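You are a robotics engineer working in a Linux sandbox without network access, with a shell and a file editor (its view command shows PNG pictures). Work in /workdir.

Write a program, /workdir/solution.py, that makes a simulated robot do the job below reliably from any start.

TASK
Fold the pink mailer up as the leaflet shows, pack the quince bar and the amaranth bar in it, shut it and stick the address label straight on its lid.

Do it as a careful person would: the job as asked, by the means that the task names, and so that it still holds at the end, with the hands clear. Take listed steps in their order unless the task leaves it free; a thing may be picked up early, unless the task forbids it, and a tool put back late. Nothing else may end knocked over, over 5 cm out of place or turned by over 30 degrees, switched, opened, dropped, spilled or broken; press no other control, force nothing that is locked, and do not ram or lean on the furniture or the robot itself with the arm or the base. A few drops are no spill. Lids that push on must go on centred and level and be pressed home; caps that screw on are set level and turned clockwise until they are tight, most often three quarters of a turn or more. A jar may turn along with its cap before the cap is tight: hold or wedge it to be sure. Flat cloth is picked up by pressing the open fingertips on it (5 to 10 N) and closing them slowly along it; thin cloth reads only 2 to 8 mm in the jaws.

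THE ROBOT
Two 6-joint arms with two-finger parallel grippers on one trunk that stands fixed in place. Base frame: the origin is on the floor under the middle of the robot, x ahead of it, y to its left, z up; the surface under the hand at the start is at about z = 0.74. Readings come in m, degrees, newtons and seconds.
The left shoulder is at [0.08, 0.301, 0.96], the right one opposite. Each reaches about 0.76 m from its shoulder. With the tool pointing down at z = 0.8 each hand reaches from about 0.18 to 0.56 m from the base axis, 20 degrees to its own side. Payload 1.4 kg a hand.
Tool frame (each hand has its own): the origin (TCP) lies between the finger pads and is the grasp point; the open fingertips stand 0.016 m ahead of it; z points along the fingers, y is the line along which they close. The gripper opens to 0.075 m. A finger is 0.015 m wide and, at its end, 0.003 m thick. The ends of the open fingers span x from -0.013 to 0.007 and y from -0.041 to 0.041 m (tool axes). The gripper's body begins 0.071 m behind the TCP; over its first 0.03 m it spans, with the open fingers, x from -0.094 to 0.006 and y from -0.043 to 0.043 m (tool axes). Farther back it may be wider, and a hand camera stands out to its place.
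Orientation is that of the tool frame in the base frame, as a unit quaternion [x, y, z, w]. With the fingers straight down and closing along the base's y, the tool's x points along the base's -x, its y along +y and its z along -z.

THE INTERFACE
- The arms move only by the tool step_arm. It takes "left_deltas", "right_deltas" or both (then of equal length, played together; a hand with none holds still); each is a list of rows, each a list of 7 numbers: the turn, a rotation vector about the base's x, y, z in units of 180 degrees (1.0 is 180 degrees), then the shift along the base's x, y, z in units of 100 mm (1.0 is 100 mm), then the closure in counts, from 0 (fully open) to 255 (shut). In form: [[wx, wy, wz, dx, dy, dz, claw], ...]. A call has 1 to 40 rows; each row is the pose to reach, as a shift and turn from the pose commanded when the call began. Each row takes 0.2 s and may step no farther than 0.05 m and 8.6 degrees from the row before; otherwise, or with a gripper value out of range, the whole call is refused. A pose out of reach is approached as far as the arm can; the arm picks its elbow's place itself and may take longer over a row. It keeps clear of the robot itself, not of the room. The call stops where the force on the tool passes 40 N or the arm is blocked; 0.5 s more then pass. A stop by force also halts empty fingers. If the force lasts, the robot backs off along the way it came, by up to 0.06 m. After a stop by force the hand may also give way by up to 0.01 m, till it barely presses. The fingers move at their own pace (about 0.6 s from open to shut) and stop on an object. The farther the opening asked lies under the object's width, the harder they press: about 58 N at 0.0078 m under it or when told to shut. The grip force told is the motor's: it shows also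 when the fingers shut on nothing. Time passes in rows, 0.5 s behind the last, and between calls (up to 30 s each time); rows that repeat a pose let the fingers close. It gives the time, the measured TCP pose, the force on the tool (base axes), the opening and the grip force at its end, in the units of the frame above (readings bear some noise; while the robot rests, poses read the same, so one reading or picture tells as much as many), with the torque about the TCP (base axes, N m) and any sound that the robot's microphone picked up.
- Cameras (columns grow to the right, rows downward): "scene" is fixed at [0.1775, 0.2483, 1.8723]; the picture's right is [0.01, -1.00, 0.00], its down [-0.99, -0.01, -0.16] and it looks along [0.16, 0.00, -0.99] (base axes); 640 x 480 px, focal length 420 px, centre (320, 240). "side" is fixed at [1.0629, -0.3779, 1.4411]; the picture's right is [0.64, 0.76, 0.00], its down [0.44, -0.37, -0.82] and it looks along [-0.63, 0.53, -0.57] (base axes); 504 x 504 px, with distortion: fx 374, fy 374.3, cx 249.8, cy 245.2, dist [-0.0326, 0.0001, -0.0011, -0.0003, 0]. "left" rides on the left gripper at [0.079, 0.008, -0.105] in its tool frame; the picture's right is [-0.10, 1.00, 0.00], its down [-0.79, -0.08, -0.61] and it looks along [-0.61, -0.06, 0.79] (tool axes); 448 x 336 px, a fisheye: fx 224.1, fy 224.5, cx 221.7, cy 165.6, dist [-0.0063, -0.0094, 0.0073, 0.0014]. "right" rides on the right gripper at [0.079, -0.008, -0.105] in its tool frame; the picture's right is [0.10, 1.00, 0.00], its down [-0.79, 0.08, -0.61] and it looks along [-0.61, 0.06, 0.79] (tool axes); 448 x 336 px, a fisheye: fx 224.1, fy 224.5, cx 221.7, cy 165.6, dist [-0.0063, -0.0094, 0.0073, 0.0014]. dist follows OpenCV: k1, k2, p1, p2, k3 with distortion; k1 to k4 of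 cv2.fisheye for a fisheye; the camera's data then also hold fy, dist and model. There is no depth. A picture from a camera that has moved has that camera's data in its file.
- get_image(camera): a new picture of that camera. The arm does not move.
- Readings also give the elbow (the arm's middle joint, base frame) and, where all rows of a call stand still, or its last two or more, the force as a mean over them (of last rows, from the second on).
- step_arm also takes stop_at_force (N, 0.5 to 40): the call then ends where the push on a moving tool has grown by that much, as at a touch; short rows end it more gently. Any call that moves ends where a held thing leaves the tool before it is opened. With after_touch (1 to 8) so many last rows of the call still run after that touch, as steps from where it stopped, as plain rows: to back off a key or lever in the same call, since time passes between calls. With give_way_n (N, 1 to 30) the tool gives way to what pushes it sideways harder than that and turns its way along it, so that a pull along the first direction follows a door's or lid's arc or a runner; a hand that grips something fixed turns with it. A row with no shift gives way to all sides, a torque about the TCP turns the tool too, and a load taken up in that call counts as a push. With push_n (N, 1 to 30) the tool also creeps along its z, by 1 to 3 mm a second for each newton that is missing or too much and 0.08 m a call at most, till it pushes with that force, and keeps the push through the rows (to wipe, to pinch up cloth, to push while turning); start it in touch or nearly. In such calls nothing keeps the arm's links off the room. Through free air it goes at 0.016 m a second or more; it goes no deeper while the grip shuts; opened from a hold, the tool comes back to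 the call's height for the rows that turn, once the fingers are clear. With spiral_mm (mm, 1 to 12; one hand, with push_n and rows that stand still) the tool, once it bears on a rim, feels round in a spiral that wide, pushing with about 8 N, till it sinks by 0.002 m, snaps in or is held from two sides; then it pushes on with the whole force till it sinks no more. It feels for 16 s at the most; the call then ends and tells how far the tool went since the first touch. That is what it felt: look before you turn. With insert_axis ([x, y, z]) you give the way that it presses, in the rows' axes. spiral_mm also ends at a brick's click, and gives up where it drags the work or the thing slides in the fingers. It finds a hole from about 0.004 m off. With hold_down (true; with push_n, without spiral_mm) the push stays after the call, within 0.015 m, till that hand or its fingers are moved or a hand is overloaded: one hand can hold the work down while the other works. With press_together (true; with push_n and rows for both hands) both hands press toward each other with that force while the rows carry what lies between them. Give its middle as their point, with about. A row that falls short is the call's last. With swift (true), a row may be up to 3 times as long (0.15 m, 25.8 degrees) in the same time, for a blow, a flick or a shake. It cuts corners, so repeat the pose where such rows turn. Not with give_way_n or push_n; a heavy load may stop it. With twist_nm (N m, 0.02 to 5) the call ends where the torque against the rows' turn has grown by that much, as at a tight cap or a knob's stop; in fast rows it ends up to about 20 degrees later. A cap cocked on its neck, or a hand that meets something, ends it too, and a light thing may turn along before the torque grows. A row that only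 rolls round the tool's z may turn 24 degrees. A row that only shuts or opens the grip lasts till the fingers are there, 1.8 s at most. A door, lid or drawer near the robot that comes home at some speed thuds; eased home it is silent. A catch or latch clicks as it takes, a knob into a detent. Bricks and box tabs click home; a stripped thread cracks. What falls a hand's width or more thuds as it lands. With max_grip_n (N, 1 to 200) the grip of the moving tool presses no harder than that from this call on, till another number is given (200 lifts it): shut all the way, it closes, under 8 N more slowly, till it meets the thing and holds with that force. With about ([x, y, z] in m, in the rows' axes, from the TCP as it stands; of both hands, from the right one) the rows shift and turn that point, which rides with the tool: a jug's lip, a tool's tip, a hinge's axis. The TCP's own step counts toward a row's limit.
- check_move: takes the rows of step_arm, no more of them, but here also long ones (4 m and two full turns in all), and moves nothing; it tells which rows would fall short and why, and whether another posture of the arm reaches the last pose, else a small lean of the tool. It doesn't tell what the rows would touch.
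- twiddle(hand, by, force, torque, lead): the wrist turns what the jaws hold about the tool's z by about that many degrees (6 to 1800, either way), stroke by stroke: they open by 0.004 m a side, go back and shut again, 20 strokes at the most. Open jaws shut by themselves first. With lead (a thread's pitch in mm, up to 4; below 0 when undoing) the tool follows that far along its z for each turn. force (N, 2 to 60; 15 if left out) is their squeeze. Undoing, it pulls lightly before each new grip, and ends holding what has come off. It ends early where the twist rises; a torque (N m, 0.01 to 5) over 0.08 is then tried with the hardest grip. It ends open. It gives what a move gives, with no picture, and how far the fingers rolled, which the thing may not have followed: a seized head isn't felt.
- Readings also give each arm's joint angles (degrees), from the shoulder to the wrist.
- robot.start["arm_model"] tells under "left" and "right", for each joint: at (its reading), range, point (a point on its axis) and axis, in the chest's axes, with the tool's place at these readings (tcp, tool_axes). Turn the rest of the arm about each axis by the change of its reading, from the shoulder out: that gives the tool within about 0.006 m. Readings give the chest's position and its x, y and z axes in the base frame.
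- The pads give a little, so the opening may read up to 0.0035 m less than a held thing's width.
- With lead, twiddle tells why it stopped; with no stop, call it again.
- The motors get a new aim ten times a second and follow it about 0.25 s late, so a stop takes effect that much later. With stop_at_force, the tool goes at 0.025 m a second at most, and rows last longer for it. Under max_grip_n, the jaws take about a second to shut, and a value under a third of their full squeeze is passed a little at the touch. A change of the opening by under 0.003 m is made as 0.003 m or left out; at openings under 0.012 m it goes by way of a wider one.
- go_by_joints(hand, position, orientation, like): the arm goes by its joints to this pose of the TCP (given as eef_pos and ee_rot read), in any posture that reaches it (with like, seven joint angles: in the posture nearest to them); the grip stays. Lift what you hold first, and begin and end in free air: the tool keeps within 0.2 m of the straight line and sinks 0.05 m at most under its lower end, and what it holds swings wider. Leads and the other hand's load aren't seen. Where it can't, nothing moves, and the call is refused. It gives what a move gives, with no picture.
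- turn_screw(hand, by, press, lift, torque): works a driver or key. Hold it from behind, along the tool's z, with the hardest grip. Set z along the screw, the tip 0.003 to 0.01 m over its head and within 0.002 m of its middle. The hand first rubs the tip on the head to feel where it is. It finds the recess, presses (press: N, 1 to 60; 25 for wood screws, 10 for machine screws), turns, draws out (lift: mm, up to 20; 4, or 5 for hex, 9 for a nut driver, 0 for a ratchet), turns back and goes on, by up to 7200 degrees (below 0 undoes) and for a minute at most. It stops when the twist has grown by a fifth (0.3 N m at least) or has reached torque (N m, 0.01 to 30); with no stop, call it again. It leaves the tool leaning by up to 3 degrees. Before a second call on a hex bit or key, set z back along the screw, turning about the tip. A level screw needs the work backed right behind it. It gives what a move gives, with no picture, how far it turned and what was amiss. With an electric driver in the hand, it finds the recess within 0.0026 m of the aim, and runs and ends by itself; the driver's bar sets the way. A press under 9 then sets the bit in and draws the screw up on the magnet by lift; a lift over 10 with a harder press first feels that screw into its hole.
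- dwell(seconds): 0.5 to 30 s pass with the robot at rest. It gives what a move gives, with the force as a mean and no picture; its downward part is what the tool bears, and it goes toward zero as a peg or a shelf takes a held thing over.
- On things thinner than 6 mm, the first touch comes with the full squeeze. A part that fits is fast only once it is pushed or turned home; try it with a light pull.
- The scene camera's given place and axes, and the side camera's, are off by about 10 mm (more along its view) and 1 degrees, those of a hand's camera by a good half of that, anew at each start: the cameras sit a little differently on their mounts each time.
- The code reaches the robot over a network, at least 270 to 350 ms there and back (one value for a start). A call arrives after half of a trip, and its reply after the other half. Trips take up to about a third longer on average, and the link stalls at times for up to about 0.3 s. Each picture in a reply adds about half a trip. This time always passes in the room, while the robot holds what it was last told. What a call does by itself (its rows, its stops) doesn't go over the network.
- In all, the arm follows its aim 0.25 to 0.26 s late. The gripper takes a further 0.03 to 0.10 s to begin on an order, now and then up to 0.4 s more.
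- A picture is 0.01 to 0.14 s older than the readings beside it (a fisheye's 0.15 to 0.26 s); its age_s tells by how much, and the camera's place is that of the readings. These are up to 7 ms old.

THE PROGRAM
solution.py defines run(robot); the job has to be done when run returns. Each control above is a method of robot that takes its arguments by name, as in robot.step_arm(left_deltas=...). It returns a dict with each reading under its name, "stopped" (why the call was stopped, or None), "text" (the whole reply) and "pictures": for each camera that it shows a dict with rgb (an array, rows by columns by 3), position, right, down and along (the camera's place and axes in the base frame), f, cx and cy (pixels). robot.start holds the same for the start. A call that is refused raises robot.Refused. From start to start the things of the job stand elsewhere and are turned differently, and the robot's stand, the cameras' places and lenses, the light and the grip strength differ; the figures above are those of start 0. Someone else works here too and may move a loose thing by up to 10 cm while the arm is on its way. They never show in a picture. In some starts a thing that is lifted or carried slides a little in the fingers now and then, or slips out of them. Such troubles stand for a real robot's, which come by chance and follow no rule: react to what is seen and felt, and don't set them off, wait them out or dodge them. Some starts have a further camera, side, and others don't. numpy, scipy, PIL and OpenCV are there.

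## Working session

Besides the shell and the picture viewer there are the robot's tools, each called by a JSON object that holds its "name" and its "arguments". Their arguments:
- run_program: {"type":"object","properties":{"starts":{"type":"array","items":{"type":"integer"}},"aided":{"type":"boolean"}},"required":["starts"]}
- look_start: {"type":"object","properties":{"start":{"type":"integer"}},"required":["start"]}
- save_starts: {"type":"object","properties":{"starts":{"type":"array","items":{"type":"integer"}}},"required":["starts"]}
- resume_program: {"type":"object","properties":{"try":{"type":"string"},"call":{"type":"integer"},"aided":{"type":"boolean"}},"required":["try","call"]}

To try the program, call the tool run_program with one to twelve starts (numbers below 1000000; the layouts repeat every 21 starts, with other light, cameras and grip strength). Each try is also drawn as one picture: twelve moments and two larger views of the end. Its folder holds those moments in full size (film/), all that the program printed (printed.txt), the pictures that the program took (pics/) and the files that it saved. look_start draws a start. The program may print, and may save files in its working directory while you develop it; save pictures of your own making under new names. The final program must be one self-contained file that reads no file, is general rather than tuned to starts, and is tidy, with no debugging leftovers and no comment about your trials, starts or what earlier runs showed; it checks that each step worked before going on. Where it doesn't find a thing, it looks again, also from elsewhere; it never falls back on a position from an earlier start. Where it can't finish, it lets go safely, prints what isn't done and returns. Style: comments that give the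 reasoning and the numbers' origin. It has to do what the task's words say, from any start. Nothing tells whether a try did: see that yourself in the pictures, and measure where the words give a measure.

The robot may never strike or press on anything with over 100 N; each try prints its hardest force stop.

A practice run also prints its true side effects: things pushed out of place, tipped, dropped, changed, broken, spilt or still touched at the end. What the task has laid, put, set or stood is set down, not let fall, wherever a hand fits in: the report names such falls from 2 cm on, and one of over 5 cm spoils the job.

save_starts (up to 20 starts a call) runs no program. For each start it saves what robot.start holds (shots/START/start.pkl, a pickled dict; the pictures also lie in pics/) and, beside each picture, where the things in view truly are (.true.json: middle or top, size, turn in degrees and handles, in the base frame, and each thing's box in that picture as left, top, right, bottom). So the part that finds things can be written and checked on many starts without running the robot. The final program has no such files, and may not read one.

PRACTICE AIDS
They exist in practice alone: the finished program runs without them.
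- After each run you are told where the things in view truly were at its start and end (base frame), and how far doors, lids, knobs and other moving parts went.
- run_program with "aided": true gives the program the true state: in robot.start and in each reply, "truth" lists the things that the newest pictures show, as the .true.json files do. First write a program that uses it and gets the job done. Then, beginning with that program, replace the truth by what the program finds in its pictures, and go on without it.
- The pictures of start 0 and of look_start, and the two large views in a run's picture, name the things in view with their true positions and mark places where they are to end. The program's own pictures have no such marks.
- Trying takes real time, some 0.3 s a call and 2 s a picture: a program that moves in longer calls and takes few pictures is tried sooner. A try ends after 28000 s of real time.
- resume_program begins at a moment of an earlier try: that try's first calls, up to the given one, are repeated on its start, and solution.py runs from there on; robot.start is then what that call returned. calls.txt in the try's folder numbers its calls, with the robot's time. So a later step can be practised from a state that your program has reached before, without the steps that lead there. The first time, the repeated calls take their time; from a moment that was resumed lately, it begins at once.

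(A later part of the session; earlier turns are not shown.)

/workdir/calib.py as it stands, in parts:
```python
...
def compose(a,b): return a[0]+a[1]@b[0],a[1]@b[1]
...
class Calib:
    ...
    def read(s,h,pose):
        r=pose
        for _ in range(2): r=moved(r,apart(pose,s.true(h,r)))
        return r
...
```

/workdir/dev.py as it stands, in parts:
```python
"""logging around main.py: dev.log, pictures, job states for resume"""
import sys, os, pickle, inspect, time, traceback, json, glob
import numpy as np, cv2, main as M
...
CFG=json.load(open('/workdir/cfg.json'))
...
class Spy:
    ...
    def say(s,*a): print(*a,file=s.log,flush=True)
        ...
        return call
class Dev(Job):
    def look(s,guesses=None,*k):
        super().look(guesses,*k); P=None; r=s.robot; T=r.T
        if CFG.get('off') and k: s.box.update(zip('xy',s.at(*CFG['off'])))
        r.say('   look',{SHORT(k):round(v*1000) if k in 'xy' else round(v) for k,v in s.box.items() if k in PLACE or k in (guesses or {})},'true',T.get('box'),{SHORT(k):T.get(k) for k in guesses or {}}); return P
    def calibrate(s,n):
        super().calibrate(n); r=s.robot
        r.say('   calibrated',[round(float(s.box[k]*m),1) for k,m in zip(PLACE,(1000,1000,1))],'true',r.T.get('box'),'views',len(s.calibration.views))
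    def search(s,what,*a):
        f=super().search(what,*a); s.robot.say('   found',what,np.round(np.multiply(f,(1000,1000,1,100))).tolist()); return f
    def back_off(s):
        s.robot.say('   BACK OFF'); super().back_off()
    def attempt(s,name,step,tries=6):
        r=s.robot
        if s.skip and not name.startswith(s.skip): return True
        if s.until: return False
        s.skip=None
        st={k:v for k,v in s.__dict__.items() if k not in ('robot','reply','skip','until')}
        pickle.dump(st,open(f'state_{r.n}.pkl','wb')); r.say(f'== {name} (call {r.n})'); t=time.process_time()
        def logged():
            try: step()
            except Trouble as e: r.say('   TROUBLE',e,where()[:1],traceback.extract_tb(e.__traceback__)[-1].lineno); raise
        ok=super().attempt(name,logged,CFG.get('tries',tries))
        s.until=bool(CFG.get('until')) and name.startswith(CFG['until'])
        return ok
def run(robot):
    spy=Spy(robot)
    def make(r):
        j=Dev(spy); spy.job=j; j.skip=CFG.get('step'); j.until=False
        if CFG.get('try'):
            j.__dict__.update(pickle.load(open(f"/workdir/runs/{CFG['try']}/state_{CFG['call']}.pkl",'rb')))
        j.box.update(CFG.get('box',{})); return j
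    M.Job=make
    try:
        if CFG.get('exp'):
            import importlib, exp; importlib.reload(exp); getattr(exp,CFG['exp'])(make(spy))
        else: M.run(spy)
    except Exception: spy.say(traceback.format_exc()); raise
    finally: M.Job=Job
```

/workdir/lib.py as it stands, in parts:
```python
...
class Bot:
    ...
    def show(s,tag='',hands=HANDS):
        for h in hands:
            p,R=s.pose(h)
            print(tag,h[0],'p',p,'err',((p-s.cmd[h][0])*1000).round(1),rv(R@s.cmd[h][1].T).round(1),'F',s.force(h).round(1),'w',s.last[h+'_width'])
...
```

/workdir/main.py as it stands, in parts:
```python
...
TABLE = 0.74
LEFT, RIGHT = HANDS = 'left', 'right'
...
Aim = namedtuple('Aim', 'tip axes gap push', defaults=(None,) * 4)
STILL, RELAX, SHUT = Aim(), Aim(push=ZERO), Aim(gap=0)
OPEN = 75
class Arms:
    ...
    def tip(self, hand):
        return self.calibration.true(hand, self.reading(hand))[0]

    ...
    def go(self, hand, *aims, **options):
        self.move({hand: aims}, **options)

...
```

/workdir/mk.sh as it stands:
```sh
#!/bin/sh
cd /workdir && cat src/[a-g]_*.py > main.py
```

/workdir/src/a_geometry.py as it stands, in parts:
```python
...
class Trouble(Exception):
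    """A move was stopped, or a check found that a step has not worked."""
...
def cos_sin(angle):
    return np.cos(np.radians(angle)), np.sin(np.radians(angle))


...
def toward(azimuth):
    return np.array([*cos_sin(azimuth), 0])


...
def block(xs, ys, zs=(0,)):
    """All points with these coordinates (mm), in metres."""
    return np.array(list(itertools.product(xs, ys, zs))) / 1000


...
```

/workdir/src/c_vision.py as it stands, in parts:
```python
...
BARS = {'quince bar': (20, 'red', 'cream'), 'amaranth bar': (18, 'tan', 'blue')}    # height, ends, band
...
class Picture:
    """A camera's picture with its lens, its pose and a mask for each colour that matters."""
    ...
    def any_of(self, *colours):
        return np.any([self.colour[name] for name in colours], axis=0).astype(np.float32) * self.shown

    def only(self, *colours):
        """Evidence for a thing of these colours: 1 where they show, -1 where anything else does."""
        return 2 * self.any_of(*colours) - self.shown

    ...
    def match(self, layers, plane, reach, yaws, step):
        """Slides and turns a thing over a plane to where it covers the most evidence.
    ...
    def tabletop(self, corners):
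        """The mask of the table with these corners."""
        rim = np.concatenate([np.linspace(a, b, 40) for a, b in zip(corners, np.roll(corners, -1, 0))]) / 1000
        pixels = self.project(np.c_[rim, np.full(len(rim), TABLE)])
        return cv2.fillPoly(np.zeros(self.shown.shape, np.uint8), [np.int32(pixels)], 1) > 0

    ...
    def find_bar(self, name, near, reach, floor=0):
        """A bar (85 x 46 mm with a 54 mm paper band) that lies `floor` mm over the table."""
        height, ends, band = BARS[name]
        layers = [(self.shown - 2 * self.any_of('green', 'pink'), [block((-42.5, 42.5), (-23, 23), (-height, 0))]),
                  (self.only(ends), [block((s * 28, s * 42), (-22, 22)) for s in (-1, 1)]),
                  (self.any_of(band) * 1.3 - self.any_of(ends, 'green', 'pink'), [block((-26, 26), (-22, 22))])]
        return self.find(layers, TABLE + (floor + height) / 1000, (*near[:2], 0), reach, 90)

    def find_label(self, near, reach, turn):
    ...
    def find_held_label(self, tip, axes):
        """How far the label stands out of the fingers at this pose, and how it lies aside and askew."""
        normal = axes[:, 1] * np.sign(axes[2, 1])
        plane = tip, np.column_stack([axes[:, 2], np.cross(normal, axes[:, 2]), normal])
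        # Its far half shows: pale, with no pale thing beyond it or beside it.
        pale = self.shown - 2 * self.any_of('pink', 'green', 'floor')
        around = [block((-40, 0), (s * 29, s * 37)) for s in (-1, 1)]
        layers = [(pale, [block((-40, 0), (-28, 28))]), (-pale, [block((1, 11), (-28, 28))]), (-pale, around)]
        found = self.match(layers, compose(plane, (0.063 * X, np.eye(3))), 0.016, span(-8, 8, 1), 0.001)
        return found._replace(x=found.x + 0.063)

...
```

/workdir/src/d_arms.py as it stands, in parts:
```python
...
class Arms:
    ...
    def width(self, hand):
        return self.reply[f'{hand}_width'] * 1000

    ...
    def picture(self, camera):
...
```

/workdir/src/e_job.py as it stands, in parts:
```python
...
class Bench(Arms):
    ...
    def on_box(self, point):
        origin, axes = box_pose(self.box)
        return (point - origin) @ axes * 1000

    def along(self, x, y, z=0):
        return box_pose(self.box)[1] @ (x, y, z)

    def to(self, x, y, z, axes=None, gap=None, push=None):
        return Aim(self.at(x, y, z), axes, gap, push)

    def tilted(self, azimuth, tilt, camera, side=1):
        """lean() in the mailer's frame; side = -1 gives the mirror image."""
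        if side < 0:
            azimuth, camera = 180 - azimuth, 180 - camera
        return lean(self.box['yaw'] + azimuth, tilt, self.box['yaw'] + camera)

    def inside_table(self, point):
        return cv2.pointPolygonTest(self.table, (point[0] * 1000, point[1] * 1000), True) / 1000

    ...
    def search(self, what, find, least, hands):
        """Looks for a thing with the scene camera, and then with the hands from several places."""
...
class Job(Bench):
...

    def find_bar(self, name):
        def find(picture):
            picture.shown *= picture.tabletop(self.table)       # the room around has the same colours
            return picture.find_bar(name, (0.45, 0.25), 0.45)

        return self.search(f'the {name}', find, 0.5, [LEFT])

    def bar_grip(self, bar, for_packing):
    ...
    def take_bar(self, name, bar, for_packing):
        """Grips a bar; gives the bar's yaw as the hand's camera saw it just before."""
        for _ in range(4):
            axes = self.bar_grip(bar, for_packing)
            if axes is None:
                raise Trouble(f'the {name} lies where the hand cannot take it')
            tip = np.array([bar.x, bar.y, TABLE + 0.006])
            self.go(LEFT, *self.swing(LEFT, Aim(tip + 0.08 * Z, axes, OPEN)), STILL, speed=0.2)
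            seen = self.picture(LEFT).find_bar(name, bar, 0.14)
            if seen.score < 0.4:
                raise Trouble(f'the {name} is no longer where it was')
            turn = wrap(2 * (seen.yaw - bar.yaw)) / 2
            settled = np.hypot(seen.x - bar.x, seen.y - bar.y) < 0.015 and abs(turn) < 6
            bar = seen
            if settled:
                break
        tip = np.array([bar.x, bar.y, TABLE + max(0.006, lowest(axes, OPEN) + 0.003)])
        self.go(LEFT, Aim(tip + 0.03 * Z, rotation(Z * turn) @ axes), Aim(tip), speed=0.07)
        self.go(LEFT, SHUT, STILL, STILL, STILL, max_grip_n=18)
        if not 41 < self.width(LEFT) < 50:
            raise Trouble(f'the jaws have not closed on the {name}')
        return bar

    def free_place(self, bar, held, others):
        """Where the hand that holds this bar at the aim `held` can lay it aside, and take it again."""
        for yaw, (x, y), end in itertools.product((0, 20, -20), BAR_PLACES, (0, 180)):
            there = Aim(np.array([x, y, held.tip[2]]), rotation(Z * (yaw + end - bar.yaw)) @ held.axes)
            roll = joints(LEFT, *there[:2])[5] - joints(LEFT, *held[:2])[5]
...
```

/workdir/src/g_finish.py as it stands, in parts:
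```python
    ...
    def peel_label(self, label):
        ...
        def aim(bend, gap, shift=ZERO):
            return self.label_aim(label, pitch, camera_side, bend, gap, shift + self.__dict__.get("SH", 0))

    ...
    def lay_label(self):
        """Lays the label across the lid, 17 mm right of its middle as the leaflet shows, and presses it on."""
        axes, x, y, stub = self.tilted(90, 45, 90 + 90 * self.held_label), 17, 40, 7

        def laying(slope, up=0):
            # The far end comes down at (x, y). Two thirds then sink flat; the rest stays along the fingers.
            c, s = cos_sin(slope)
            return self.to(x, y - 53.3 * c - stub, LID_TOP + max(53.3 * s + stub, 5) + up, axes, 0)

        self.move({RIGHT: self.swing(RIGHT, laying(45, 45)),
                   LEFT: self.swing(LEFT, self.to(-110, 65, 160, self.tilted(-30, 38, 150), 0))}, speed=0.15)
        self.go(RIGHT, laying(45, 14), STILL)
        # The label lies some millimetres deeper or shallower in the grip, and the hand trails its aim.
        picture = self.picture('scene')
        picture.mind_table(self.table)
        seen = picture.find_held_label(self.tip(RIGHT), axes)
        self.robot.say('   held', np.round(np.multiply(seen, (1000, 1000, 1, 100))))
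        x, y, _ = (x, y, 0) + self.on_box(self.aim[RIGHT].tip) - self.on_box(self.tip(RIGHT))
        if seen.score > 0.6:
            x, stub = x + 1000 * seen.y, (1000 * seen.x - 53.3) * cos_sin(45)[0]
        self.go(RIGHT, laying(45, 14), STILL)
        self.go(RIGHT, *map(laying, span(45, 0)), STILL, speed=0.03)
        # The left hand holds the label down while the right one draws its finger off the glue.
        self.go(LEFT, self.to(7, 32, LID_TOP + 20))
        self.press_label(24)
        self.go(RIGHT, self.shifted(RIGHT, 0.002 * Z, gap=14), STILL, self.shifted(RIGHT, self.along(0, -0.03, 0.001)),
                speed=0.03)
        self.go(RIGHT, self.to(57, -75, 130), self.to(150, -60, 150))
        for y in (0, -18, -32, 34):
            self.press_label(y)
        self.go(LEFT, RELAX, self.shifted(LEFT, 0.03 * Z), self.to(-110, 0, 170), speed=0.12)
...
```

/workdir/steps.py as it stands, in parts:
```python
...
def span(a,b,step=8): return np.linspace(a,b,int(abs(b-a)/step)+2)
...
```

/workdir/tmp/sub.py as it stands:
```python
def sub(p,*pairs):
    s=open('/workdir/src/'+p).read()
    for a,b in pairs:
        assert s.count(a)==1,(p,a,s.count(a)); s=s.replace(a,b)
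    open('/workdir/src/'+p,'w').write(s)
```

```bash
cd /workdir; sed -n '/== pack the amaranth/,/== fold the right wing/p' runs/113_start28/dev.log | grep -v "back_off\|settle\|park\|carry" | cut -c1-170 | head -70; grep -l "HEARD.*thud\|left the tool" runs/*/dev.log | tr '\n' ' '
```

```text
== pack the amaranth bar (call 381)
382 1056s from_above:904<look scene 
   look {'x': 406, 'y': 80, 'yaw': -39, 'lid': -2} true (416, 81, -38) {'lid': -1}
383 1056s overview:876<search scene 
   found the amaranth bar [413.0, 464.0, 0.0, 65.0]
384 1056s overview:876<search scene 
   found the amaranth bar [413.0, 465.0, 0.0, 66.0]
385 1061s take_bar:1086<pack L[-238,305,86]w75f2 
386 1061s take_bar:1087<pack left 
387 1066s take_bar:1086<pack L[-271,436,84]w75f5 
388 1066s take_bar:1087<pack left 
   TROUBLE the amaranth bar lies where the hand cannot take it [] 1084
   BACK OFF
395 1076s from_above:904<look scene 
   look {'x': 406, 'y': 79, 'yaw': -38, 'lid': -2} true (416, 81, -38) {'lid': -1}
396 1076s overview:876<search scene 
   found the amaranth bar [413.0, 464.0, 0.0, 68.0]
397 1076s overview:876<search scene 
   found the amaranth bar [413.0, 465.0, 0.0, 66.0]
398 1081s take_bar:1086<pack L[-234,307,88]w75f3 
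399 1081s take_bar:1087<pack left 
400 1086s take_bar:1086<pack L[-264,439,88]w75f2 
401 1086s take_bar:1087<pack left 
   TROUBLE the amaranth bar lies where the hand cannot take it [] 1084
   BACK OFF
408 1096s from_above:904<look scene 
   look {'x': 406, 'y': 79, 'yaw': -38, 'lid': -2} true (416, 81, -38) {'lid': -1}
409 1096s overview:876<search scene 
   found the amaranth bar [413.0, 465.0, 0.0, 66.0]
410 1096s overview:876<search scene 
   found the amaranth bar [413.0, 465.0, -0.0, 64.0]
411 1101s take_bar:1086<pack L[-234,306,84]w75f3 
412 1101s take_bar:1087<pack left 
413 1103s take_bar:1096<pack L[-244,307,6]w75f3 
414 1108s take_bar:1097<pack L[-244,307,6]w46f2 amaranth=(424,470,750,-180)
415 1109s pack:1582 L[-244,306,37]w46f2 amaranth=(423,469,781,-180,'tilt1')
416 1116s pack:1583 L[-1,-3,50]w46f2 amaranth=(417,77,796,141,'tilt1')
417 1118s pack:1584 L[0,-3,29]w46f2 amaranth=(418,77,775,141,'tilt1')
418 1121s pack:1586 L[-2,-6,89]w54f2 amaranth=(417,78,772,141)
419 1121s pack:1587 left 
420 1124s pack:1588 L[-151,111,201]w54f5 
== fold the right wing (call 421)
runs/074_start4/dev.log runs/099_start7/dev.log runs/101_start16/dev.log runs/112_start21/dev.log runs/113_start21/dev.log runs/113_start28/dev.log 
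```

```bash
cd /workdir; cat src/f_fold.py
```

```text
    # ------------------------------------------------------------------ ways of touching the mailer

    def pad(self, x, y, z, axes, push=None):
        """With the jaws 60 mm apart, the lower finger's pad at (x, y) and its end z over the table.

        The pads grip card far better than the fingers' backs do, so a pad can lift a flap by its edge.
        """
        to_pad = -np.sign(axes[2, 1]) * axes[:, 1] * 0.03
        return Aim(self.at(x, y, z) + Z * (lowest(axes, 60) + to_pad[2]) - to_pad, axes, 60, push)

    def straddling(self, side, outward, back=30):
        """Tool axes with the jaws across a side wall, leaning back from the lid and out from the box."""
        return rotation(self.along(0, side) * outward) @ self.tilted(90, back, 270)

    def pin(self, hand, x, y, z=3):
        """Holds the mailer down with the shut fingertips: it is so light that it would slide or tip."""
        self.go(hand, self.to(x, y, z), Aim(push=-17 * Z), speed=0.03)

    def against_wall(self, wall, x, radius, angles, force=4, axes=None, off=4.5):
        """Waypoints on the outside of the front or back wall as it turns through these angles."""
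        out = 1 if wall == 'back' else -1
        return [self.to(x, out * (51.5 + radius * c + off * s), 1.5 + radius * s - off * c, axes,
                        push=self.along(0, -out * s, c) * force) for c, s in map(cos_sin, angles)]

    def overfold(self, hand, wall, x, radius):
        """Presses a wall on to about 150 degrees, where its ears meet the side flaps, and lets it set."""
        for angle, force in ((150, 8), (152, 12), (152, 16)):
            self.go(hand, *self.against_wall(wall, x, radius, [angle], force), speed=0.04)
            _, y, z = self.on_box(self.tip(hand))
            out = (y if wall == 'back' else -y) - 51.5
            if np.degrees(np.arctan2(z - 1.5, out) + np.arcsin(4.5 / np.hypot(out, z - 1.5))) > 151:
                break
        self.wait(7)

    def round_lid(self):
        """The left hand's way from its side to the open box, over the wing if the lid stands between."""
        axes = self.tilted(0, 12, 180)
        way = [self.to(-150, 110, 200, axes), self.to(-140, -25, 195, axes)]
        return way if self.box['yaw'] > -65 else [self.to(-170, -30, 170, axes)]

    def pinch(self, hand, aim, thickness, push=ZERO):
        """Comes down over a wall with the jaws open and shuts them on it."""
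        self.go(hand, aim, SHUT, STILL, Aim(push=push), speed=0.08)
        if abs(self.width(hand) - thickness) > 0.35 * thickness + 0.8:
            raise Trouble('the jaws have not closed on the wall')

    def carry(self, station):
        """Takes the open mailer by its front wall to a station, with a new grip where the wrist runs out."""
        station = self.on_table(station)
        for _ in range(5):
            if not self.off_station(station):
                return
            start = self.place()
            places = np.linspace(start, (*station[:2], start[2] + wrap(station[2] - start[2])), 16)
            options = []
            # The right hand has the first choice, as the standing lid is not in its way.
            for hand, tilt, camera in itertools.product((RIGHT, LEFT), (10, -10, 25, -25, 40), (0, 180)):
                # Leaning back by 3 degrees keeps the wrist off the tuck flap.
                held = (np.array([0.02 * SIGN[hand], -0.0515, 0.048]),
                        rotation(3 * X) @ lean(90 + 90 * SIGN[hand], tilt, camera))
                way = list(itertools.takewhile(lambda pose: self.reachable(hand, *pose) and self.reachable(
                    hand, pose[0] + 0.07 * Z, pose[1], 4), (compose(standing(*place), held) for place in places)))
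                options.append((len(way) / (1 if hand == RIGHT else 3), hand, way))
            _, hand, way = max(options, key=lambda option: option[0])
            if len(way) < 2:
                raise Trouble('the front wall is out of reach')
            (tip, axes), (last_tip, last_axes) = way[0], way[-1]
            entry = [Aim(tip + self.along(0.03 * SIGN[hand], -0.04, 0.06), axes, 44)]
            if hand == LEFT:
                entry = self.round_lid() + entry
            self.go(hand, *self.swing(hand, entry[0]), *entry[1:], Aim(tip - 0.035 * axes[:, 2]), speed=0.18)
            self.pinch(hand, Aim(tip), 2.5)
            self.go(hand, *(Aim(tip + 0.005 * Z, axes) for tip, axes in way), Aim(last_tip), speed=0.08)
            self.box.update(zip(PLACE, places[len(way) - 1]))
            self.go(hand, Aim(gap=36), STILL, Aim(last_tip - 0.035 * last_axes[:, 2]),
                    Aim(last_tip + self.along(0.03 * SIGN[hand], -0.04, 0.06)),
                    *self.round_lid()[::-1] if hand == LEFT else [], speed=0.12)
            self.park()
            self.look()
        raise Trouble('the mailer does not come to its station')

    # ----------------------------------------------------------------- leaflet 2: front and back wall

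    def start_folds(self):
        """Gets the front and the back wall off the table, so that a finger fits under them.

        Pushed end on by a pad, base and front wall rise as one strut about the back crease. With a
        finger under the raised front wall, pressing the base down again then breaks the front crease.
        """
        for force in (11, 14, 9, 12):       # the edge may slip off the pad; each try pushes differently
            self.look({'base': (0, 17), 'front': (0, 22), 'back': (0, 17)})
            if self.box['front'] > 13 and self.box['back'] > 10:
                return
            pinning, pushing, inward = self.tilted(-75, 25, 180), self.tilted(90, 10, 180), self.along(0, 1)
            rest = CARD + lowest(pinning) * 1000
            self.move({LEFT: self.swing(LEFT, self.to(-25, 75, 100, pinning, 0)) + [self.to(-25, 75, rest + 8)],
                       RIGHT: self.swing(RIGHT, self.pad(-30, -130, 90, pushing)) + [self.pad(-30, -130, 6, pushing)]},
                      speed=0.2)
            self.move({LEFT: [self.to(-25, 75, rest - 1), Aim(push=-17 * Z)],
                       RIGHT: [self.pad(-30, -130, 0, pushing), Aim(push=-9 * Z)]}, speed=0.012)
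            # The front edge is 170 mm from the back crease; the pad is aimed 3 mm into it.
            self.move({LEFT: [Aim(push=-17 * Z - 6 * inward)],
                       RIGHT: [self.pad(-30, -115.5, 0, pushing, 3 * inward - 9 * Z),
                               Aim(push=force * inward - 9 * Z), Aim(push=force * inward - 2 * Z), STILL]}, speed=0.03)
            # On the way up, the hand leans about the pad's normal to stay within the wrist's range.
            self.go(RIGHT, *(self.pad(-30, 51.5 - 167 * c, 167 * s, rotation(-18 * s * inward) @ pushing,
                                      force * (inward * c - Z * s))
                             for c, s in map(cos_sin, (1, *range(4, 53, 4)))), speed=0.12)
            self.wait(2)
            self.move({LEFT: [Aim(push=-17 * Z)], RIGHT: [RELAX, self.shifted(RIGHT, -0.035 * inward)]}, speed=0.08)
            self.go(RIGHT, self.to(30, -132, 70), self.to(30, -130, 18, self.tilted(86, 40, 180), 0),
                    self.to(30, -88, 18))
            self.go(LEFT, RELAX, self.shifted(LEFT, 0.08 * Z), self.to(45, 12, 85, self.tilted(-70, 25, 180)))
            self.pin(LEFT, 45, 12)
            self.go(RIGHT, *self.against_wall('front', 30, 50, span(25, 48)), speed=0.08)
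            self.go(RIGHT, *self.against_wall('front', 30, 50, span(48, 20), 0), self.to(30, -128, 20),
                    self.to(30, -135, 110), speed=0.12)
            self.go(LEFT, RELAX, self.to(30, 30, 110), self.to(10, 150, 160), speed=0.15)
            self.park()
        raise Trouble('the walls do not come off the table')

    def raise_back(self):
        """Works a finger under the lid's far end and in toward the back crease, and folds that over."""
        for _ in range(3):
            self.look({'base': (0, 17), 'front': (22,), 'back': (17, 45, 80)})
            if self.box['back'] > 62:
                return
            self.move({RIGHT: self.swing(RIGHT, self.to(-40, -110, 135, self.tilted(80, 47, 170), 0))
                       + [self.to(-40, -62, 95), self.to(-40, -36, 14)],
                       LEFT: self.swing(LEFT, self.to(0, 320, 140, self.tilted(-55, 62, 205), 0))
                       + [self.to(0, 300, 28, self.tilted(-68, 66, 195))]}, speed=0.18)
            self.pin(RIGHT, -40, -32, 5)
            self.go(LEFT, self.to(0, 250, 28), *(
                self.against_wall('back', 0, radius, [angle], 200 / radius)[0]
                for angle, radius in ((20, 205), (28, 195), (40, 160), (52, 135), (58, 95), (64, 52))))
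            # The hand rears up as the lid comes over, to keep its body off the card.
            steeper = self.tilted(-76, 55, 192)
            self.go(LEFT, *self.against_wall('back', 0, 52, span(68, 85)),
                    *self.against_wall('back', 0, 52, [92], axes=steeper),
                    *self.against_wall('back', 0, 52, [100, *span(108, 135)], axes=self.tilted(-85, 42, 190)),
                    speed=0.08)
            self.overfold(LEFT, 'back', 0, 52)
            self.go(LEFT, *self.against_wall('back', 0, 52, span(135, 100), 0),
                    *self.against_wall('back', 0, 52, [80], 0, steeper), self.to(10, 130, 45), self.to(10, 160, 80))
            self.move({LEFT: [self.to(-20, 230, 150)],
                       RIGHT: [RELAX, self.to(-40, -45, 50), self.to(-20, -130, 120)]}, speed=0.15)
            self.park()
        raise Trouble('the back wall does not stand')

    def raise_front(self):
        for _ in range(3):
            self.look({'front': (22, 50, 80), 'back': (80,)})
            if self.box['front'] > 62:
                return
            # The left hand comes over the standing lid to hold the base next to the back wall.
            over = [self.to(-80, 140, 255, self.tilted(-35, 30, 160), 0), self.to(-45, 5, 255),
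                    self.to(-28, 0, 130, self.tilted(-40, 6, 180))]
            self.move({LEFT: self.swing(LEFT, over[0]) + over[1:] + [self.to(-28, 22, 14)],
                       RIGHT: self.swing(RIGHT, self.to(40, -130, 100, self.tilted(88, 41, 175), 0))
                       + [self.to(40, -127, 14)]}, speed=0.16)
            self.pin(LEFT, -28, 24)
            self.go(RIGHT, self.to(35, -100, 14), *self.against_wall('front', 35, 48, span(25, 133)), speed=0.08)
            self.overfold(RIGHT, 'front', 35, 48)
            self.go(RIGHT, *self.against_wall('front', 35, 48, span(133, 70), 0), self.to(35, -110, 50),
                    self.to(35, -130, 120))
            self.go(LEFT, RELAX, self.to(-28, 10, 100), over[2], over[1]._replace(axes=over[0].axes), over[0],
                    speed=0.15)
            self.park()
        raise Trouble('the front wall does not stand')

    # -------------------------------------------------------------------------------- leaflet 3: ears

    def turn_in_ears(self, hand):
        """Folds this hand's two ears over and lets them set, while the other hand pins the base."""
        side, other = SIGN[hand], OTHER[hand]

        def against_ear(wall, angle, off=4.5, force=3):
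            # Past 100 degrees, the ear's push leans its wall out again, to about 63 degrees.
            lean_out = self.box[wall] + (63 - self.box[wall]) * np.clip(angle / 40 - 2.5, 0, 1)
            ear = f'{hand} {wall} ear'
            origin, axes = panel_poses({**self.box, ear: angle, wall: lean_out})[ear]
            azimuth = 180 - 30 * np.clip(angle / 110, 0, 1)
            return Aim(origin + axes @ (side * 121, 72 if wall == 'back' else -72, -off) / 1000,
                       self.tilted(azimuth, 48, azimuth + 90, side), push=axes[:, 2] * force)

        def backed(aim, distance):
            return Aim(aim.tip - distance * aim.axes[:, 2], aim.axes)

        self.move({other: self.swing(other, self.to(-55 * side, -50, 130, self.straddling(-side, 8, 20), 0))
                   + [self.to(-38 * side, -14, 14)],
                   hand: self.swing(hand, self.to(170 * side, -92, 100, self.tilted(180, 48, 270, side), 0))},
                  speed=0.2)
        self.pin(other, -36 * side, -12)
        for wall, farthest in (('front', 140), ('back', 154)):
            start, end = against_ear(wall, 0, 30, 0), against_ear(wall, 60, 10, 0)
            if wall == 'back':
                self.go(hand, self.to(190 * side, -20, 60), self.to(180 * side, 92, 60, start.axes), speed=0.15)
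            self.go(hand, backed(start, 0.04), start, speed=0.15)
            self.go(hand, *(against_ear(wall, angle) for angle in span(0, farthest, 12)), speed=0.08)
            self.wait(5)
            self.go(hand, *(against_ear(wall, angle, force=0) for angle in span(farthest, 80, 15)),
                    Aim(end.tip), Aim(backed(end, 0.05).tip))
            self.box.update({f'{hand} {wall} ear': 88, wall: 68})

    def square_back(self, hand):
        """Sets the back wall upright again: leaning over 8 degrees, its ear blocks the side wall."""
        side = SIGN[hand]
        high, flat = self.tilted(180, 48, 270, side), self.tilted(180, 60, 270, side)
        # The finger comes in low, under the wing.
        self.go(hand, self.to(185 * side, 40, 75, high, 0), self.to(165 * side, 84, 40, flat),
                self.to(130 * side, 84, 26), self.to(78 * side, 84, 25), speed=0.15)
        self.go(hand, *self.against_wall('back', 78 * side, 28, (65, 80, 94)), speed=0.05)
        self.go(hand, self.to(78 * side, 72, 25, push=ZERO), self.to(130 * side, 76, 26), self.to(165 * side, 84, 40),
                self.to(185 * side, 40, 85, high), speed=0.15)
        self.box['back'] = 86

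    def square_front(self, hand):
        side = SIGN[hand]
        self.go(hand, self.to(185 * side, -20, 75), self.to(150 * side, -85, 60, self.tilted(176, 48, 268, side)),
                self.to(80 * side, -85, 38), speed=0.15)
        self.go(hand, *self.against_wall('front', 80 * side, 40, (70, 80, 94), 3, off=10), speed=0.05)
        self.go(hand, *self.against_wall('front', 80 * side, 40, [70], 0, off=10), self.to(80 * side, -85, 38),
                self.to(170 * side, -85, 75), speed=0.15)
        self.box['front'] = 86

    def fold_ears(self):
        self.look({'front': (78,), 'back': (78,)})
        self.carry(FOR_SIDES)
        self.turn_in_ears(RIGHT)
        self.go(LEFT, RELAX, self.to(-55, -50, 130), speed=0.15)
        self.turn_in_ears(LEFT)
        self.square_back(LEFT)
        self.square_front(LEFT)
        self.move({LEFT: [self.to(-190, -70, 130)],
                   RIGHT: [RELAX, self.to(55, -50, 130), self.to(190, -50, 140)]}, speed=0.15)
        self.park()
        self.look()
        for hand, side in SIGN.items():
            # From over the side flap, an ear that has not turned in stands out against the table.
            ears = {f'{hand} {wall} ear': (0, 88) for wall in ('front', 'back')}
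            self.look_closely(hand, self.to(100 * side, -20, 150, self.tilted(170, 10, 0, side), 0), ears)
            if min(self.box[ear] for ear in ears) < 25:
                raise Trouble(f'a {hand} ear has not stayed folded')
            self.box.update(dict.fromkeys(ears, 88))

    # ------------------------------------------------------------------- leaflet 4 and 5: side walls

    def lift_side_flap(self, hand):
        """Breaks the flap's creases with a pad on its edge, so that its end stays off the table."""
        side, other = SIGN[hand], OTHER[hand]
        axes = self.straddling(side, 6, 15)

        def edge(x, z, inward=0, down=0):
            return self.pad(side * x, -30, z, axes, self.along(-side * inward, 0, -down))

        # Pushed end on with 6 N, the 68 mm inner wall rises about the double crease at x = 160.
        holding = self.aim[other].push
        self.go(hand, *self.swing(hand, edge(240, 90)), edge(240, 6), speed=0.2)
        self.go(hand, edge(240, 0), edge(240, 0, 0, 5), speed=0.012)
        self.move({hand: [edge(228, 0, 3, 5), edge(228, 0, 6, 5), edge(228, 0, 6, 2), STILL],
                   other: [Aim(push=holding + self.along(3 * side, 0))]}, speed=0.03)
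        arc = ((3, 6), (10, 6), (17, 5), (25, 4), (35, 4), (45, 3), (55, 3), (64, 3))
        self.go(hand, *(edge(*(68 * np.array(cos_sin(angle)) + (160, 0)), *force * np.array(cos_sin(angle)))
                        for angle, force in arc), speed=0.05)
        self.wait(4)
        self.move({hand: [edge(238, 55)], other: [Aim(push=holding)]})
        # The pad then gets under the raised end and pushes on, which breaks the crease at the base too.
        self.go(hand, edge(240, 5), speed=0.15)
        self.go(hand, *(edge(x, z, 2) for x, z in (
            (222, 5), (212, 13), (200, 29), (188, 48), (160, 72), (130, 90), (95, 100))), speed=0.06)
        self.wait(3)
        self.go(hand, edge(140, 90), edge(215, 80), edge(225, 125), speed=0.12)

    def roll_side(self, hand, standing_push=0):
        """The outer finger stands the wall up, and the inner one rolls the inner wall over the ears.

        A flap that is curled already needs a push to stand, or its inner wall comes down on the ears.
        """
        side = SIGN[hand]

        def inner_finger(x, z, outward, gap, inward=0, down=0):
            c, s = cos_sin(outward)
            return self.to(side * (x + gap / 2 * c), -14, z - gap / 2 * s, self.straddling(side, outward), gap,
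                           self.along(-side * inward, 0, -down))

        def on_inner_wall(angle, radius, outward, gap):
            c, s = cos_sin(angle)           # over the horizontal, about the wall's top at (86, 69)
            return inner_finger(86 - radius * c + 3 * s, 69 + radius * s + 3 * c, outward, gap,
                                4 * s + standing_push * (angle > -20), 4 * c)

        self.go(hand, inner_finger(228, 120, 36, 0), inner_finger(220, 54, 36, 0), inner_finger(185, 48, 48, 0),
                speed=0.12)
        self.go(hand, *(inner_finger(*step, 1) for step in (
            (165, 52, 48, 0), (150, 64, 48, 15), (132, 76, 48, 35), (110, 82, 50, 50), (85, 84, 50, 50))), speed=0.06)
        self.go(hand, inner_finger(62, 84, 50, 52, 3 + standing_push, 1), on_inner_wall(20, 42, 45, 68), speed=0.06)
        for steps in (((0, 42, 32, 58), (-15, 42, 24, 52), (-30, 42, 15, 46)), ((-45, 42, 8, 38), (-58, 44, 0, 32))):
            self.go(hand, *(on_inner_wall(*step) for step in steps), speed=0.06)

    def seat_side(self, hand):
        """Squeezes the double wall flat and drags its tab down into the slot, where it clicks."""
        side = SIGN[hand]
        self.go(hand, self.to(77 * side, -8, 30, self.straddling(side, 0), 34, ZERO), speed=0.05)
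        for grip in (12, 18, 15):
            self.heard = ''
            # A tab that is not yet over its slot stands firm and stops the arm; the wall may also slip.
            with suppress(Trouble):
                # A hard squeeze low down takes the tab over the floor; three plies of card read 8.5 mm.
                self.go(hand, self.to(77 * side, -8, 16), self.to(84 * side, -8, 17, gap=0), STILL, STILL,
                        speed=0.03, max_grip_n=200)
                if not 6 < self.width(hand) < 12:
                    break
                self.go(hand, Aim(gap=22), STILL, self.to(83 * side, -8, 28), speed=0.03)
                self.go(hand, self.to(84 * side, -8, 28, gap=0), STILL, STILL, STILL, max_grip_n=grip)
                self.go(hand, self.to(84 * side, -8, 20, push=-12 * Z), STILL, speed=0.008, stop_at_force=30)
            if 'click' in self.heard:
                self.seated.append(hand)
            self.go(hand, self.to(84 * side, -8, 22, gap=24, push=ZERO), speed=0.05, max_grip_n=200)
            if hand in self.seated:
                break
        self.go(hand, Aim(gap=28, push=ZERO), self.to(85 * side, -40, 90), max_grip_n=200)
        if hand not in self.seated:
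            raise Trouble(f'the tab of the {hand} wall has not clicked home')

    def fold_side(self, hand):
        side, other = SIGN[hand], OTHER[hand]
        folds = {f'{hand} outer': (0, 30, 55, 90), f'{hand} top': (0, 40, 85), f'{hand} inner': (0, 50, 95)}
        self.look(folds | {'back': (82,)})
        outer, *others = (self.box[fold] for fold in folds)
        self.carry(FOR_SIDES)
        # A fingertip on the base would not withstand the side pushes; a pinch of the front wall does.
        self.go(other, *self.swing(other, self.to(-60 * side, -62, 125, self.tilted(0, 46, 180, side), 44)),
                self.to(-38 * side, -54, 85), speed=0.2)
        self.pinch(other, self.to(-38 * side, -52, 50), 2.5, -12 * Z)
        if outer > 75 or hand in self.seated:       # the wall stands only if it is rolled in
            self.go(hand, *self.swing(hand, self.to(85 * side, -25, 115, self.straddling(side, 0), 44)),
                    self.to(80 * side, -14, 85), speed=0.15)
        elif outer < 15 or outer + sum(others) < 40:
            self.lift_side_flap(hand)
            self.roll_side(hand)
        else:                                       # it has sprung out again
            self.go(hand, *self.swing(hand, self.to(190 * side, -30, 115, self.straddling(side, 30), 0)), speed=0.2)
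            self.square_back(hand)
            self.go(hand, self.to(215 * side, 0, 115), speed=0.12)
            self.roll_side(hand, 5)
        if hand not in self.seated:
            self.seat_side(hand)
        self.box.update(dict.fromkeys((*folds, f'{hand} front ear', f'{hand} back ear'), 90), front=89, back=89)
        # The tab clicks 8 degrees short of square; a press on the wall's top takes it all the way down.
        self.go(hand, self.to(84 * side, -6, 84, gap=0), STILL)
        self.go(hand, self.to(83 * side, -4, 72), Aim(push=-13 * Z), STILL, RELAX, self.to(85 * side, -10, 92),
                speed=0.03)
        self.go(hand, self.to(130 * side, -40, 130), self.to(190 * side, -35, 140, self.straddling(side, 15, 15)),
                speed=0.15)
        self.go(other, RELAX, Aim(gap=36), STILL, self.to(-38 * side, -54, 85), self.to(-90 * side, -62, 125),
                self.to(-180 * side, -50, 140, self.tilted(0, 20, 180, side)), speed=0.15)
        self.park()
```

```bash
cd /workdir/tmp; python3 - <<'EOF'
from sub import sub
sub('c_vision.py',
('''        """A bar (85 x 46 mm with a 54 mm paper band) that lies `floor` mm over the table."""
        height, ends, band = BARS[name]
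        layers = [(self.shown - 2 * self.any_of('green', 'pink'), [block((-42.5, 42.5), (-23, 23), (-height, 0))]),
                  (self.only(ends), [block((s * 28, s * 42), (-22, 22)) for s in (-1, 1)]),
                  (self.any_of(band) * 1.3 - self.any_of(ends, 'green', 'pink'), [block((-26, 26), (-22, 22))])]
        return self.find(layers, TABLE + (floor + height) / 1000, (*near[:2], 0), reach, 90)
''','''        """A bar (85 x 46 mm with a 54 mm paper band) that lies, or stands on edge, `floor` mm over the table."""
        thickness, ends, band = BARS[name]

        def sized(height, half):
            top = 1 - half, half - 1
            body = block((-42.5, 42.5), (-half, half), (-height, 0))
            layers = [(self.shown - 2 * self.any_of('green', 'pink'), [body]),
                      (self.only(ends), [block((s * 28, s * 42), top) for s in (-1, 1)]),
                      (self.any_of(band) * 1.3 - self.any_of(ends, 'green', 'pink'), [block((-26, 26), top)])]
            return self.find(layers, TABLE + (floor + height) / 1000, (*near[:2], 0), reach, 90)

        # The narrow shape fits into the wide one too, so it counts only where it does clearly better.
        flat = sized(thickness, 23)
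        on_edge = flat if flat.score > 0.55 else sized(46, thickness / 2)
        return on_edge if on_edge.score > flat.score + 0.15 else flat
'''),
('''        """How far the label stands out of the fingers at this pose, and how it lies aside and askew."""''',
 '''        """How far (mm) the label stands out of the fingers at this pose; 63 as planned, if it does not show."""'''),
('''span(-8, 8, 1), 0.001)
        return found._replace(x=found.x + 0.063)''','''span(-8, 8, 2), 0.001)
        return 63 + 1000 * found.x * (found.score > 0.6)'''),
('''        found = self.match(layers, compose(plane, (0.063 * X, np.eye(3))), 0.016,''','''        found = self.match(layers, compose(plane, (0.063 * X, np.eye(3))), 0.018,'''))
sub('g_finish.py',
("axes, x, y, stub = self.tilted(90, 45, 90 + 90 * self.held_label), 17, 40, 7","axes, far, stub = self.tilted(90, 45, 90 + 90 * self.held_label), 40, 7"),
("# The far end comes down at (x, y). Two","# The far end comes down at y = far. Two"),
("self.to(x, y - 53.3 * c - stub,","self.to(17, far - 53.3 * c - stub,"),
('''        seen = picture.find_held_label(self.tip(RIGHT), axes)
        self.robot.say('   held', np.round(np.multiply(seen, (1000, 1000, 1, 100))))
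        x, y, _ = (x, y, 0) + self.on_box(self.aim[RIGHT].tip) - self.on_box(self.tip(RIGHT))
        if seen.score > 0.6:
            x, stub = x + 1000 * seen.y, (1000 * seen.x - 53.3) * cos_sin(45)[0]
        self.go(RIGHT, laying(45, 14), STILL)
        self.go(RIGHT, *map(laying, span(45, 0)), STILL, speed=0.03)
''','''        stub = (picture.find_held_label(self.tip(RIGHT), axes) - 53.3) * cos_sin(45)[0]
        far += 0.6 * self.along(0, 1000) @ (self.aim[RIGHT].tip - self.tip(RIGHT))
        self.go(RIGHT, laying(45, 14), *map(laying, span(45, 0)), STILL, speed=0.03)
'''),
(' + self.__dict__.get("SH", 0)',''))
sub('e_job.py',
('''    def find_bar(self, name):
        def find(picture):
            picture.shown *= picture.tabletop(self.table)       # the room around has the same colours
            return picture.find_bar(name, (0.45, 0.25), 0.45)

        return self.search(f'the {name}', find, 0.5, [LEFT])
''','''    def see_bar(self, name, picture, near=(0.45, 0.25), reach=0.45):
        picture.shown *= picture.tabletop(self.table)           # the room around has the same colours
        return picture.find_bar(name, near, reach)

    def find_bar(self, name):
        return self.search(f'the {name}', partial(self.see_bar, name), 0.5, [LEFT])
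'''),
("seen = self.picture(LEFT).find_bar(name, bar, 0.14)","seen = self.see_bar(name, self.picture(LEFT), bar, 0.14)"),
('''Aim(tip), speed=0.07)
        self.go(LEFT, SHUT, STILL, STILL, STILL, max_grip_n=18)
''','''Aim(tip), speed=0.07)
        # Shut on a corner of a bar that has been moved meanwhile, the jaws would throw it over.
        seen = self.see_bar(name, self.picture(LEFT), bar, 0.04)
        if seen.score < 0.25 or np.hypot(seen.x - bar.x, seen.y - bar.y) > 0.015:
            raise Trouble(f'the {name} does not lie between the fingers')
        self.go(LEFT, SHUT, STILL, STILL, STILL, max_grip_n=18)
        if 14 < self.width(LEFT) < 24:      # it stands on edge: a finger at its top lays it over
            aside = max((s * 0.06 * toward(bar.yaw + 90) for s in (-1, 1)), key=lambda by: self.inside_table(tip + by))
            self.go(LEFT, Aim(gap=OPEN), Aim(tip + 0.03 * Z), Aim(tip + 0.03 * Z + aside), speed=0.05)
'''))
EOF
cd ..; ./mk.sh; python3 - <<'EOF'
s=open('/workdir/dev.py').read()
s=s.replace("""    def back_off(s):""","""    def see_bar(s,name,pic,near=(0.45,0.25),reach=0.45):
        f=super().see_bar(name,pic,near,reach)
        if reach<0.4: s.robot.say('   sees',reach,np.round(np.multiply(f,(1000,1000,1,100))).tolist())
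        if reach==0.04 and CFG.get('blind')==s.robot.n: return near
        return f
    def back_off(s):""")
s=s.replace("""        pickle.dump(st,open""","""        st['calibration']=copy.copy(s.calibration)
        if not name.startswith(('find','set the','bring')): st['calibration'].views=[]
        pickle.dump(st,open""").replace("import sys, os,","import copy, sys, os,")
s=s.replace("class Dev(Job):","""_fh=Picture.find_held_label
def fh(p,*a):
    r=_fh(p,*a); SPY[0].say('   held',round(r)); return r
Picture.find_held_label=fh; SPY=[None]
class Dev(Job):""").replace("    spy=Spy(robot)\n","    spy=Spy(robot); SPY[0]=spy\n")
open('/workdir/dev.py','w').write(s)
EOF
echo '{"blind":49,"until":"set the bars"}' > cfg.json
```

```text
(no output)
```

{"name": "run_program", "arguments": {"starts": [24], "aided": true}}

```text
start 24: the program ran to its end; ended at 116 s after 55 calls; force stops 0; side effects: none; picture: runs/118_start24/film.png
truly, at the start (base frame, m): pink mailer middle [0.48, -0.025, 0.741], turned -112.0 degrees; quince bar middle [0.337, 0.348, 0.75], turned 28.0 degrees; pink mailer inside top [0.483, -0.026, 0.743], turned -112.0 degrees; amaranth bar middle [0.33, 0.177, 0.749], turned 139.0 degrees; address label middle [0.398, -0.388, 0.815], turned -86.0 degrees; pink mailer right front ear middle [0.361, -0.093, 0.741], turned to -0.0 degrees (shut 90.0, open 0.0); pink mailer right outer wall middle [0.434, -0.138, 0.741], turned to -0.0 degrees (shut 90.0, open 0.0); pink mailer right wall top middle [0.42, -0.173, 0.741], turned to -0.0 degrees (shut 90.0, open 0.0); pink mailer right inner wall middle [0.406, -0.207, 0.741], turned to -0.0 degrees (shut 90.0, open 0.0); pink mailer front wall middle [0.401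, 0.007, 0.741], turned to 0.0 degrees (shut 90.0, open 0.0); pink mailer left front ear middle [0.442, 0.106, 0.741], turned to -0.0 degrees (shut 90.0, open 0.0); pink mailer right back ear middle [0.517, -0.156, 0.741], turned to 0.0 degrees (shut 90.0, open 0.0); pink mailer back wall middle [0.559, -0.057, 0.741], turned to -0.0 degrees (shut 90.0, open 0.0); pink mailer left outer wall middle [0.525, 0.089, 0.741], turned to -0.0 degrees (shut 90.0, open 0.0); pink mailer left wall top middle [0.539, 0.124, 0.741], turned to -0.0 degrees (shut 90.0, open 0.0); pink mailer left inner wall middle [0.553, 0.157, 0.741], turned to -0.0 degrees (shut 90.0, open 0.0)
truly, at the end (base frame, m): pink mailer middle [0.48, -0.025, 0.741], turned -112.0 degrees; quince bar middle [0.531, 0.46, 0.75], turned -1.0 degrees; pink mailer inside top [0.483, -0.026, 0.743], turned -112.0 degrees; amaranth bar middle [0.398, 0.463, 0.749], turned 180.0 degrees; address label middle [0.398, -0.388, 0.815], turned -86.0 degrees; label feeder middle [0.441, -0.385, 0.777], turned -86.0 degrees
truly, parts that move: pink mailer right front ear turns from 90 (shut) to 0 (open) degrees: -0 at the start, -0 to -0 on the way, -0 at the end; pink mailer right outer wall turns from 90 (shut) to 0 (open) degrees: -0 at the start, -0 to -0 on the way, -0 at the end; pink mailer right wall top turns from 90 (shut) to 0 (open) degrees: -0 at the start, -0 to -0 on the way, -0 at the end; pink mailer right inner wall turns from 90 (shut) to 0 (open) degrees: -0 at the start, -0 to -0 on the way, -0 at the end; pink mailer front wall turns from 90 (shut) to 0 (open) degrees: 0 at the start, 0 to 0 on the way, 0 at the end; pink mailer left front ear turns from 90 (shut) to 0 (open) degrees: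 -0 at the start, -0 to -0 on the way, -0 at the end; pink mailer right back ear turns from 90 (shut) to 0 (open) degrees: 0 at the start, 0 to 0 on the way, 0 at the end; pink mailer back wall turns from 90 (shut) to 0 (open) degrees: -0 at the start, -0 to -0 on the way, -0 at the end
Not done: bring the blank within reach; start the folds; raise the back wall; raise the front wall; fold the ears; fold the left side wall; fold the right side wall; pack the quince bar; pack the amaranth bar; fold the right wing; fold the left wing; shut the lid; stick the label on; check that the lid has stayed shut
```

```bash
cd /workdir; sed -n '/== set the bars/,$p' runs/118_start24/dev.log | cut -c1-150
```

```text
== set the bars aside (call 29)
30 59s overview:896<search scene 
   found the quince bar [344.0, 348.0, 28.0, 98.0]
31 59s overview:896<search scene 
   found the amaranth bar [337.0, 180.0, -42.0, 81.0]
32 59s overview:896<search scene 
   found the quince bar [344.0, 348.0, 28.0, 99.0]
33 59s overview:896<search scene 
   found the amaranth bar [337.0, 179.0, -42.0, 81.0]
34 68s take_bar:1106<set_aside L[-290,-270,88]w75f3 
35 68s take_bar:1107<set_aside left 
   sees 0.14 [339.0, 355.0, 28.0, 94.0]
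36 70s take_bar:1116<set_aside L[-294,-277,8]w75f3 
37 70s take_bar:1118<set_aside left 
   sees 0.04 [340.0, 355.0, 27.0, 42.0]
38 75s take_bar:1121<set_aside L[-293,-278,8]w46f1 quince=(335,350,750,27)
39 77s set_aside:1157<clear_table L[-294,-279,37]w46f2 quince=(335,351,779,27)
40 81s set_aside:1158<clear_table L[-470,-141,13]w46f9 quince=(531,460,757,0)
41 85s set_aside:1159<clear_table L[-470,-142,85]w66f9 quince=(531,460,750,-1)
42 88s park:809<overview L[-422,-475,210]w66f1 
43 88s overview:896<search scene 
   found the quince bar [536.0, 461.0, 1.0, 97.0]
44 88s overview:896<search scene 
   found the amaranth bar [337.0, 180.0, -42.0, 82.0]
45 88s overview:896<search scene 
   found the quince bar [536.0, 461.0, -1.0, 97.0]
46 95s take_bar:1106<set_aside L[-130,-215,86]w75f2 
47 95s take_bar:1107<set_aside left 
   sees 0.14 [336.0, 183.0, -41.0, 95.0]
48 98s take_bar:1116<set_aside L[-132,-216,8]w75f3 
49 98s take_bar:1118<set_aside left 
   sees 0.04 [337.0, 182.0, -41.0, 79.0]
50 103s take_bar:1121<set_aside L[-132,-216,8]w46f1 
51 104s set_aside:1157<clear_table L[-132,-216,38]w46f2 amaranth=(331,177,779,138)
52 109s set_aside:1158<clear_table L[-423,-265,14]w46f3 amaranth=(397,463,756,180,'tilt1')
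53 113s set_aside:1159<clear_table L[-421,-264,85]w66f2 amaranth=(398,463,749,180)
54 116s park:809<overview L[-419,-473,211]w66f3 
55 116s overview:896<search scene 
   found the amaranth bar [404.0, 463.0, -1.0, 76.0]
```

```bash
cd /workdir; cp runs/118_start24/state_29.pkl runs/113_start24/state_54.pkl; sed -n 52,56p runs/113_start24/calls.txt; echo '{"try":"113_start24","call":54,"step":"set the bars","until":"set the bars"}' > cfg.json
```

```text
52 111.3 s step_arm
53 112.4 s go_by_joints
54 113.5 s go_by_joints
55 113.8 s get_image
56 114.5 s get_image
```

{"name": "resume_program", "arguments": {"try": "113_start24", "call": 54, "aided": true}}

```text
start 24: the program ran to its end; ended at 180 s after 32 calls; force stops 0; side effects: none; picture: runs/119_start24/film.png
truly, at the start (base frame, m): pink mailer middle [0.48, -0.025, 0.741], turned -112.0 degrees; quince bar middle [0.337, 0.348, 0.75], turned 28.0 degrees; pink mailer inside top [0.483, -0.026, 0.743], turned -112.0 degrees; amaranth bar middle [0.33, 0.177, 0.749], turned 139.0 degrees; address label middle [0.398, -0.388, 0.815], turned -86.0 degrees; pink mailer right front ear middle [0.361, -0.093, 0.741], turned to -0.0 degrees (shut 90.0, open 0.0); pink mailer right outer wall middle [0.434, -0.138, 0.741], turned to -0.0 degrees (shut 90.0, open 0.0); pink mailer right wall top middle [0.42, -0.173, 0.741], turned to -0.0 degrees (shut 90.0, open 0.0); pink mailer right inner wall middle [0.406, -0.207, 0.741], turned to -0.0 degrees (shut 90.0, open 0.0); pink mailer front wall middle [0.401, 0.007, 0.741], turned to 0.0 degrees (shut 90.0, open 0.0); pink mailer left front ear middle [0.442, 0.106, 0.741], turned to -0.0 degrees (shut 90.0, open 0.0); pink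 mailer right back ear middle [0.517, -0.156, 0.741], turned to 0.0 degrees (shut 90.0, open 0.0); pink mailer back wall middle [0.559, -0.057, 0.741], turned to -0.0 degrees (shut 90.0, open 0.0); pink mailer left outer wall middle [0.525, 0.089, 0.741], turned to -0.0 degrees (shut 90.0, open 0.0); pink mailer left wall top middle [0.539, 0.124, 0.741], turned to -0.0 degrees (shut 90.0, open 0.0); pink mailer left inner wall middle [0.553, 0.157, 0.741], turned to -0.0 degrees (shut 90.0, open 0.0)
truly, at the end (base frame, m): pink mailer middle [0.48, -0.025, 0.741], turned -112.0 degrees; quince bar middle [0.532, 0.46, 0.75], turned 0.0 degrees; pink mailer inside top [0.483, -0.026, 0.743], turned -112.0 degrees; amaranth bar middle [0.4, 0.46, 0.749], turned -180.0 degrees; address label middle [0.398, -0.388, 0.815], turned -86.0 degrees; label feeder middle [0.441, -0.385, 0.777], turned -86.0 degrees
truly, parts that move: pink mailer right front ear turns from 90 (shut) to 0 (open) degrees: -0 at the start, -0 to -0 on the way, -0 at the end; pink mailer right outer wall turns from 90 (shut) to 0 (open) degrees: -0 at the start, -0 to -0 on the way, -0 at the end; pink mailer right wall top turns from 90 (shut) to 0 (open) degrees: -0 at the start, -0 to -0 on the way, -0 at the end; pink mailer right inner wall turns from 90 (shut) to 0 (open) degrees: -0 at the start, -0 to -0 on the way, -0 at the end; pink mailer front wall turns from 90 (shut) to 0 (open) degrees: 0 at the start, 0 to 0 on the way, 0 at the end; pink mailer left front ear turns from 90 (shut) to 0 (open) degrees: -0 at the start, -0 to -0 on the way, -0 at the end; pink mailer right back ear turns from 90 (shut) to 0 (open) degrees: 0 at the start, 0 to 0 on the way, 0 at the end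; pink mailer back wall turns from 90 (shut) to 0 (open) degrees: -0 at the start, -0 to -0 on the way, -0 at the end
Trouble while trying to set the bars aside: the jaws have not closed on the amaranth bar
Not done: bring the blank within reach; start the folds; raise the back wall; raise the front wall; fold the ears; fold the left side wall; fold the right side wall; pack the quince bar; pack the amaranth bar; fold the right wing; fold the left wing; shut the lid; stick the label on; check that the lid has stayed shut
```

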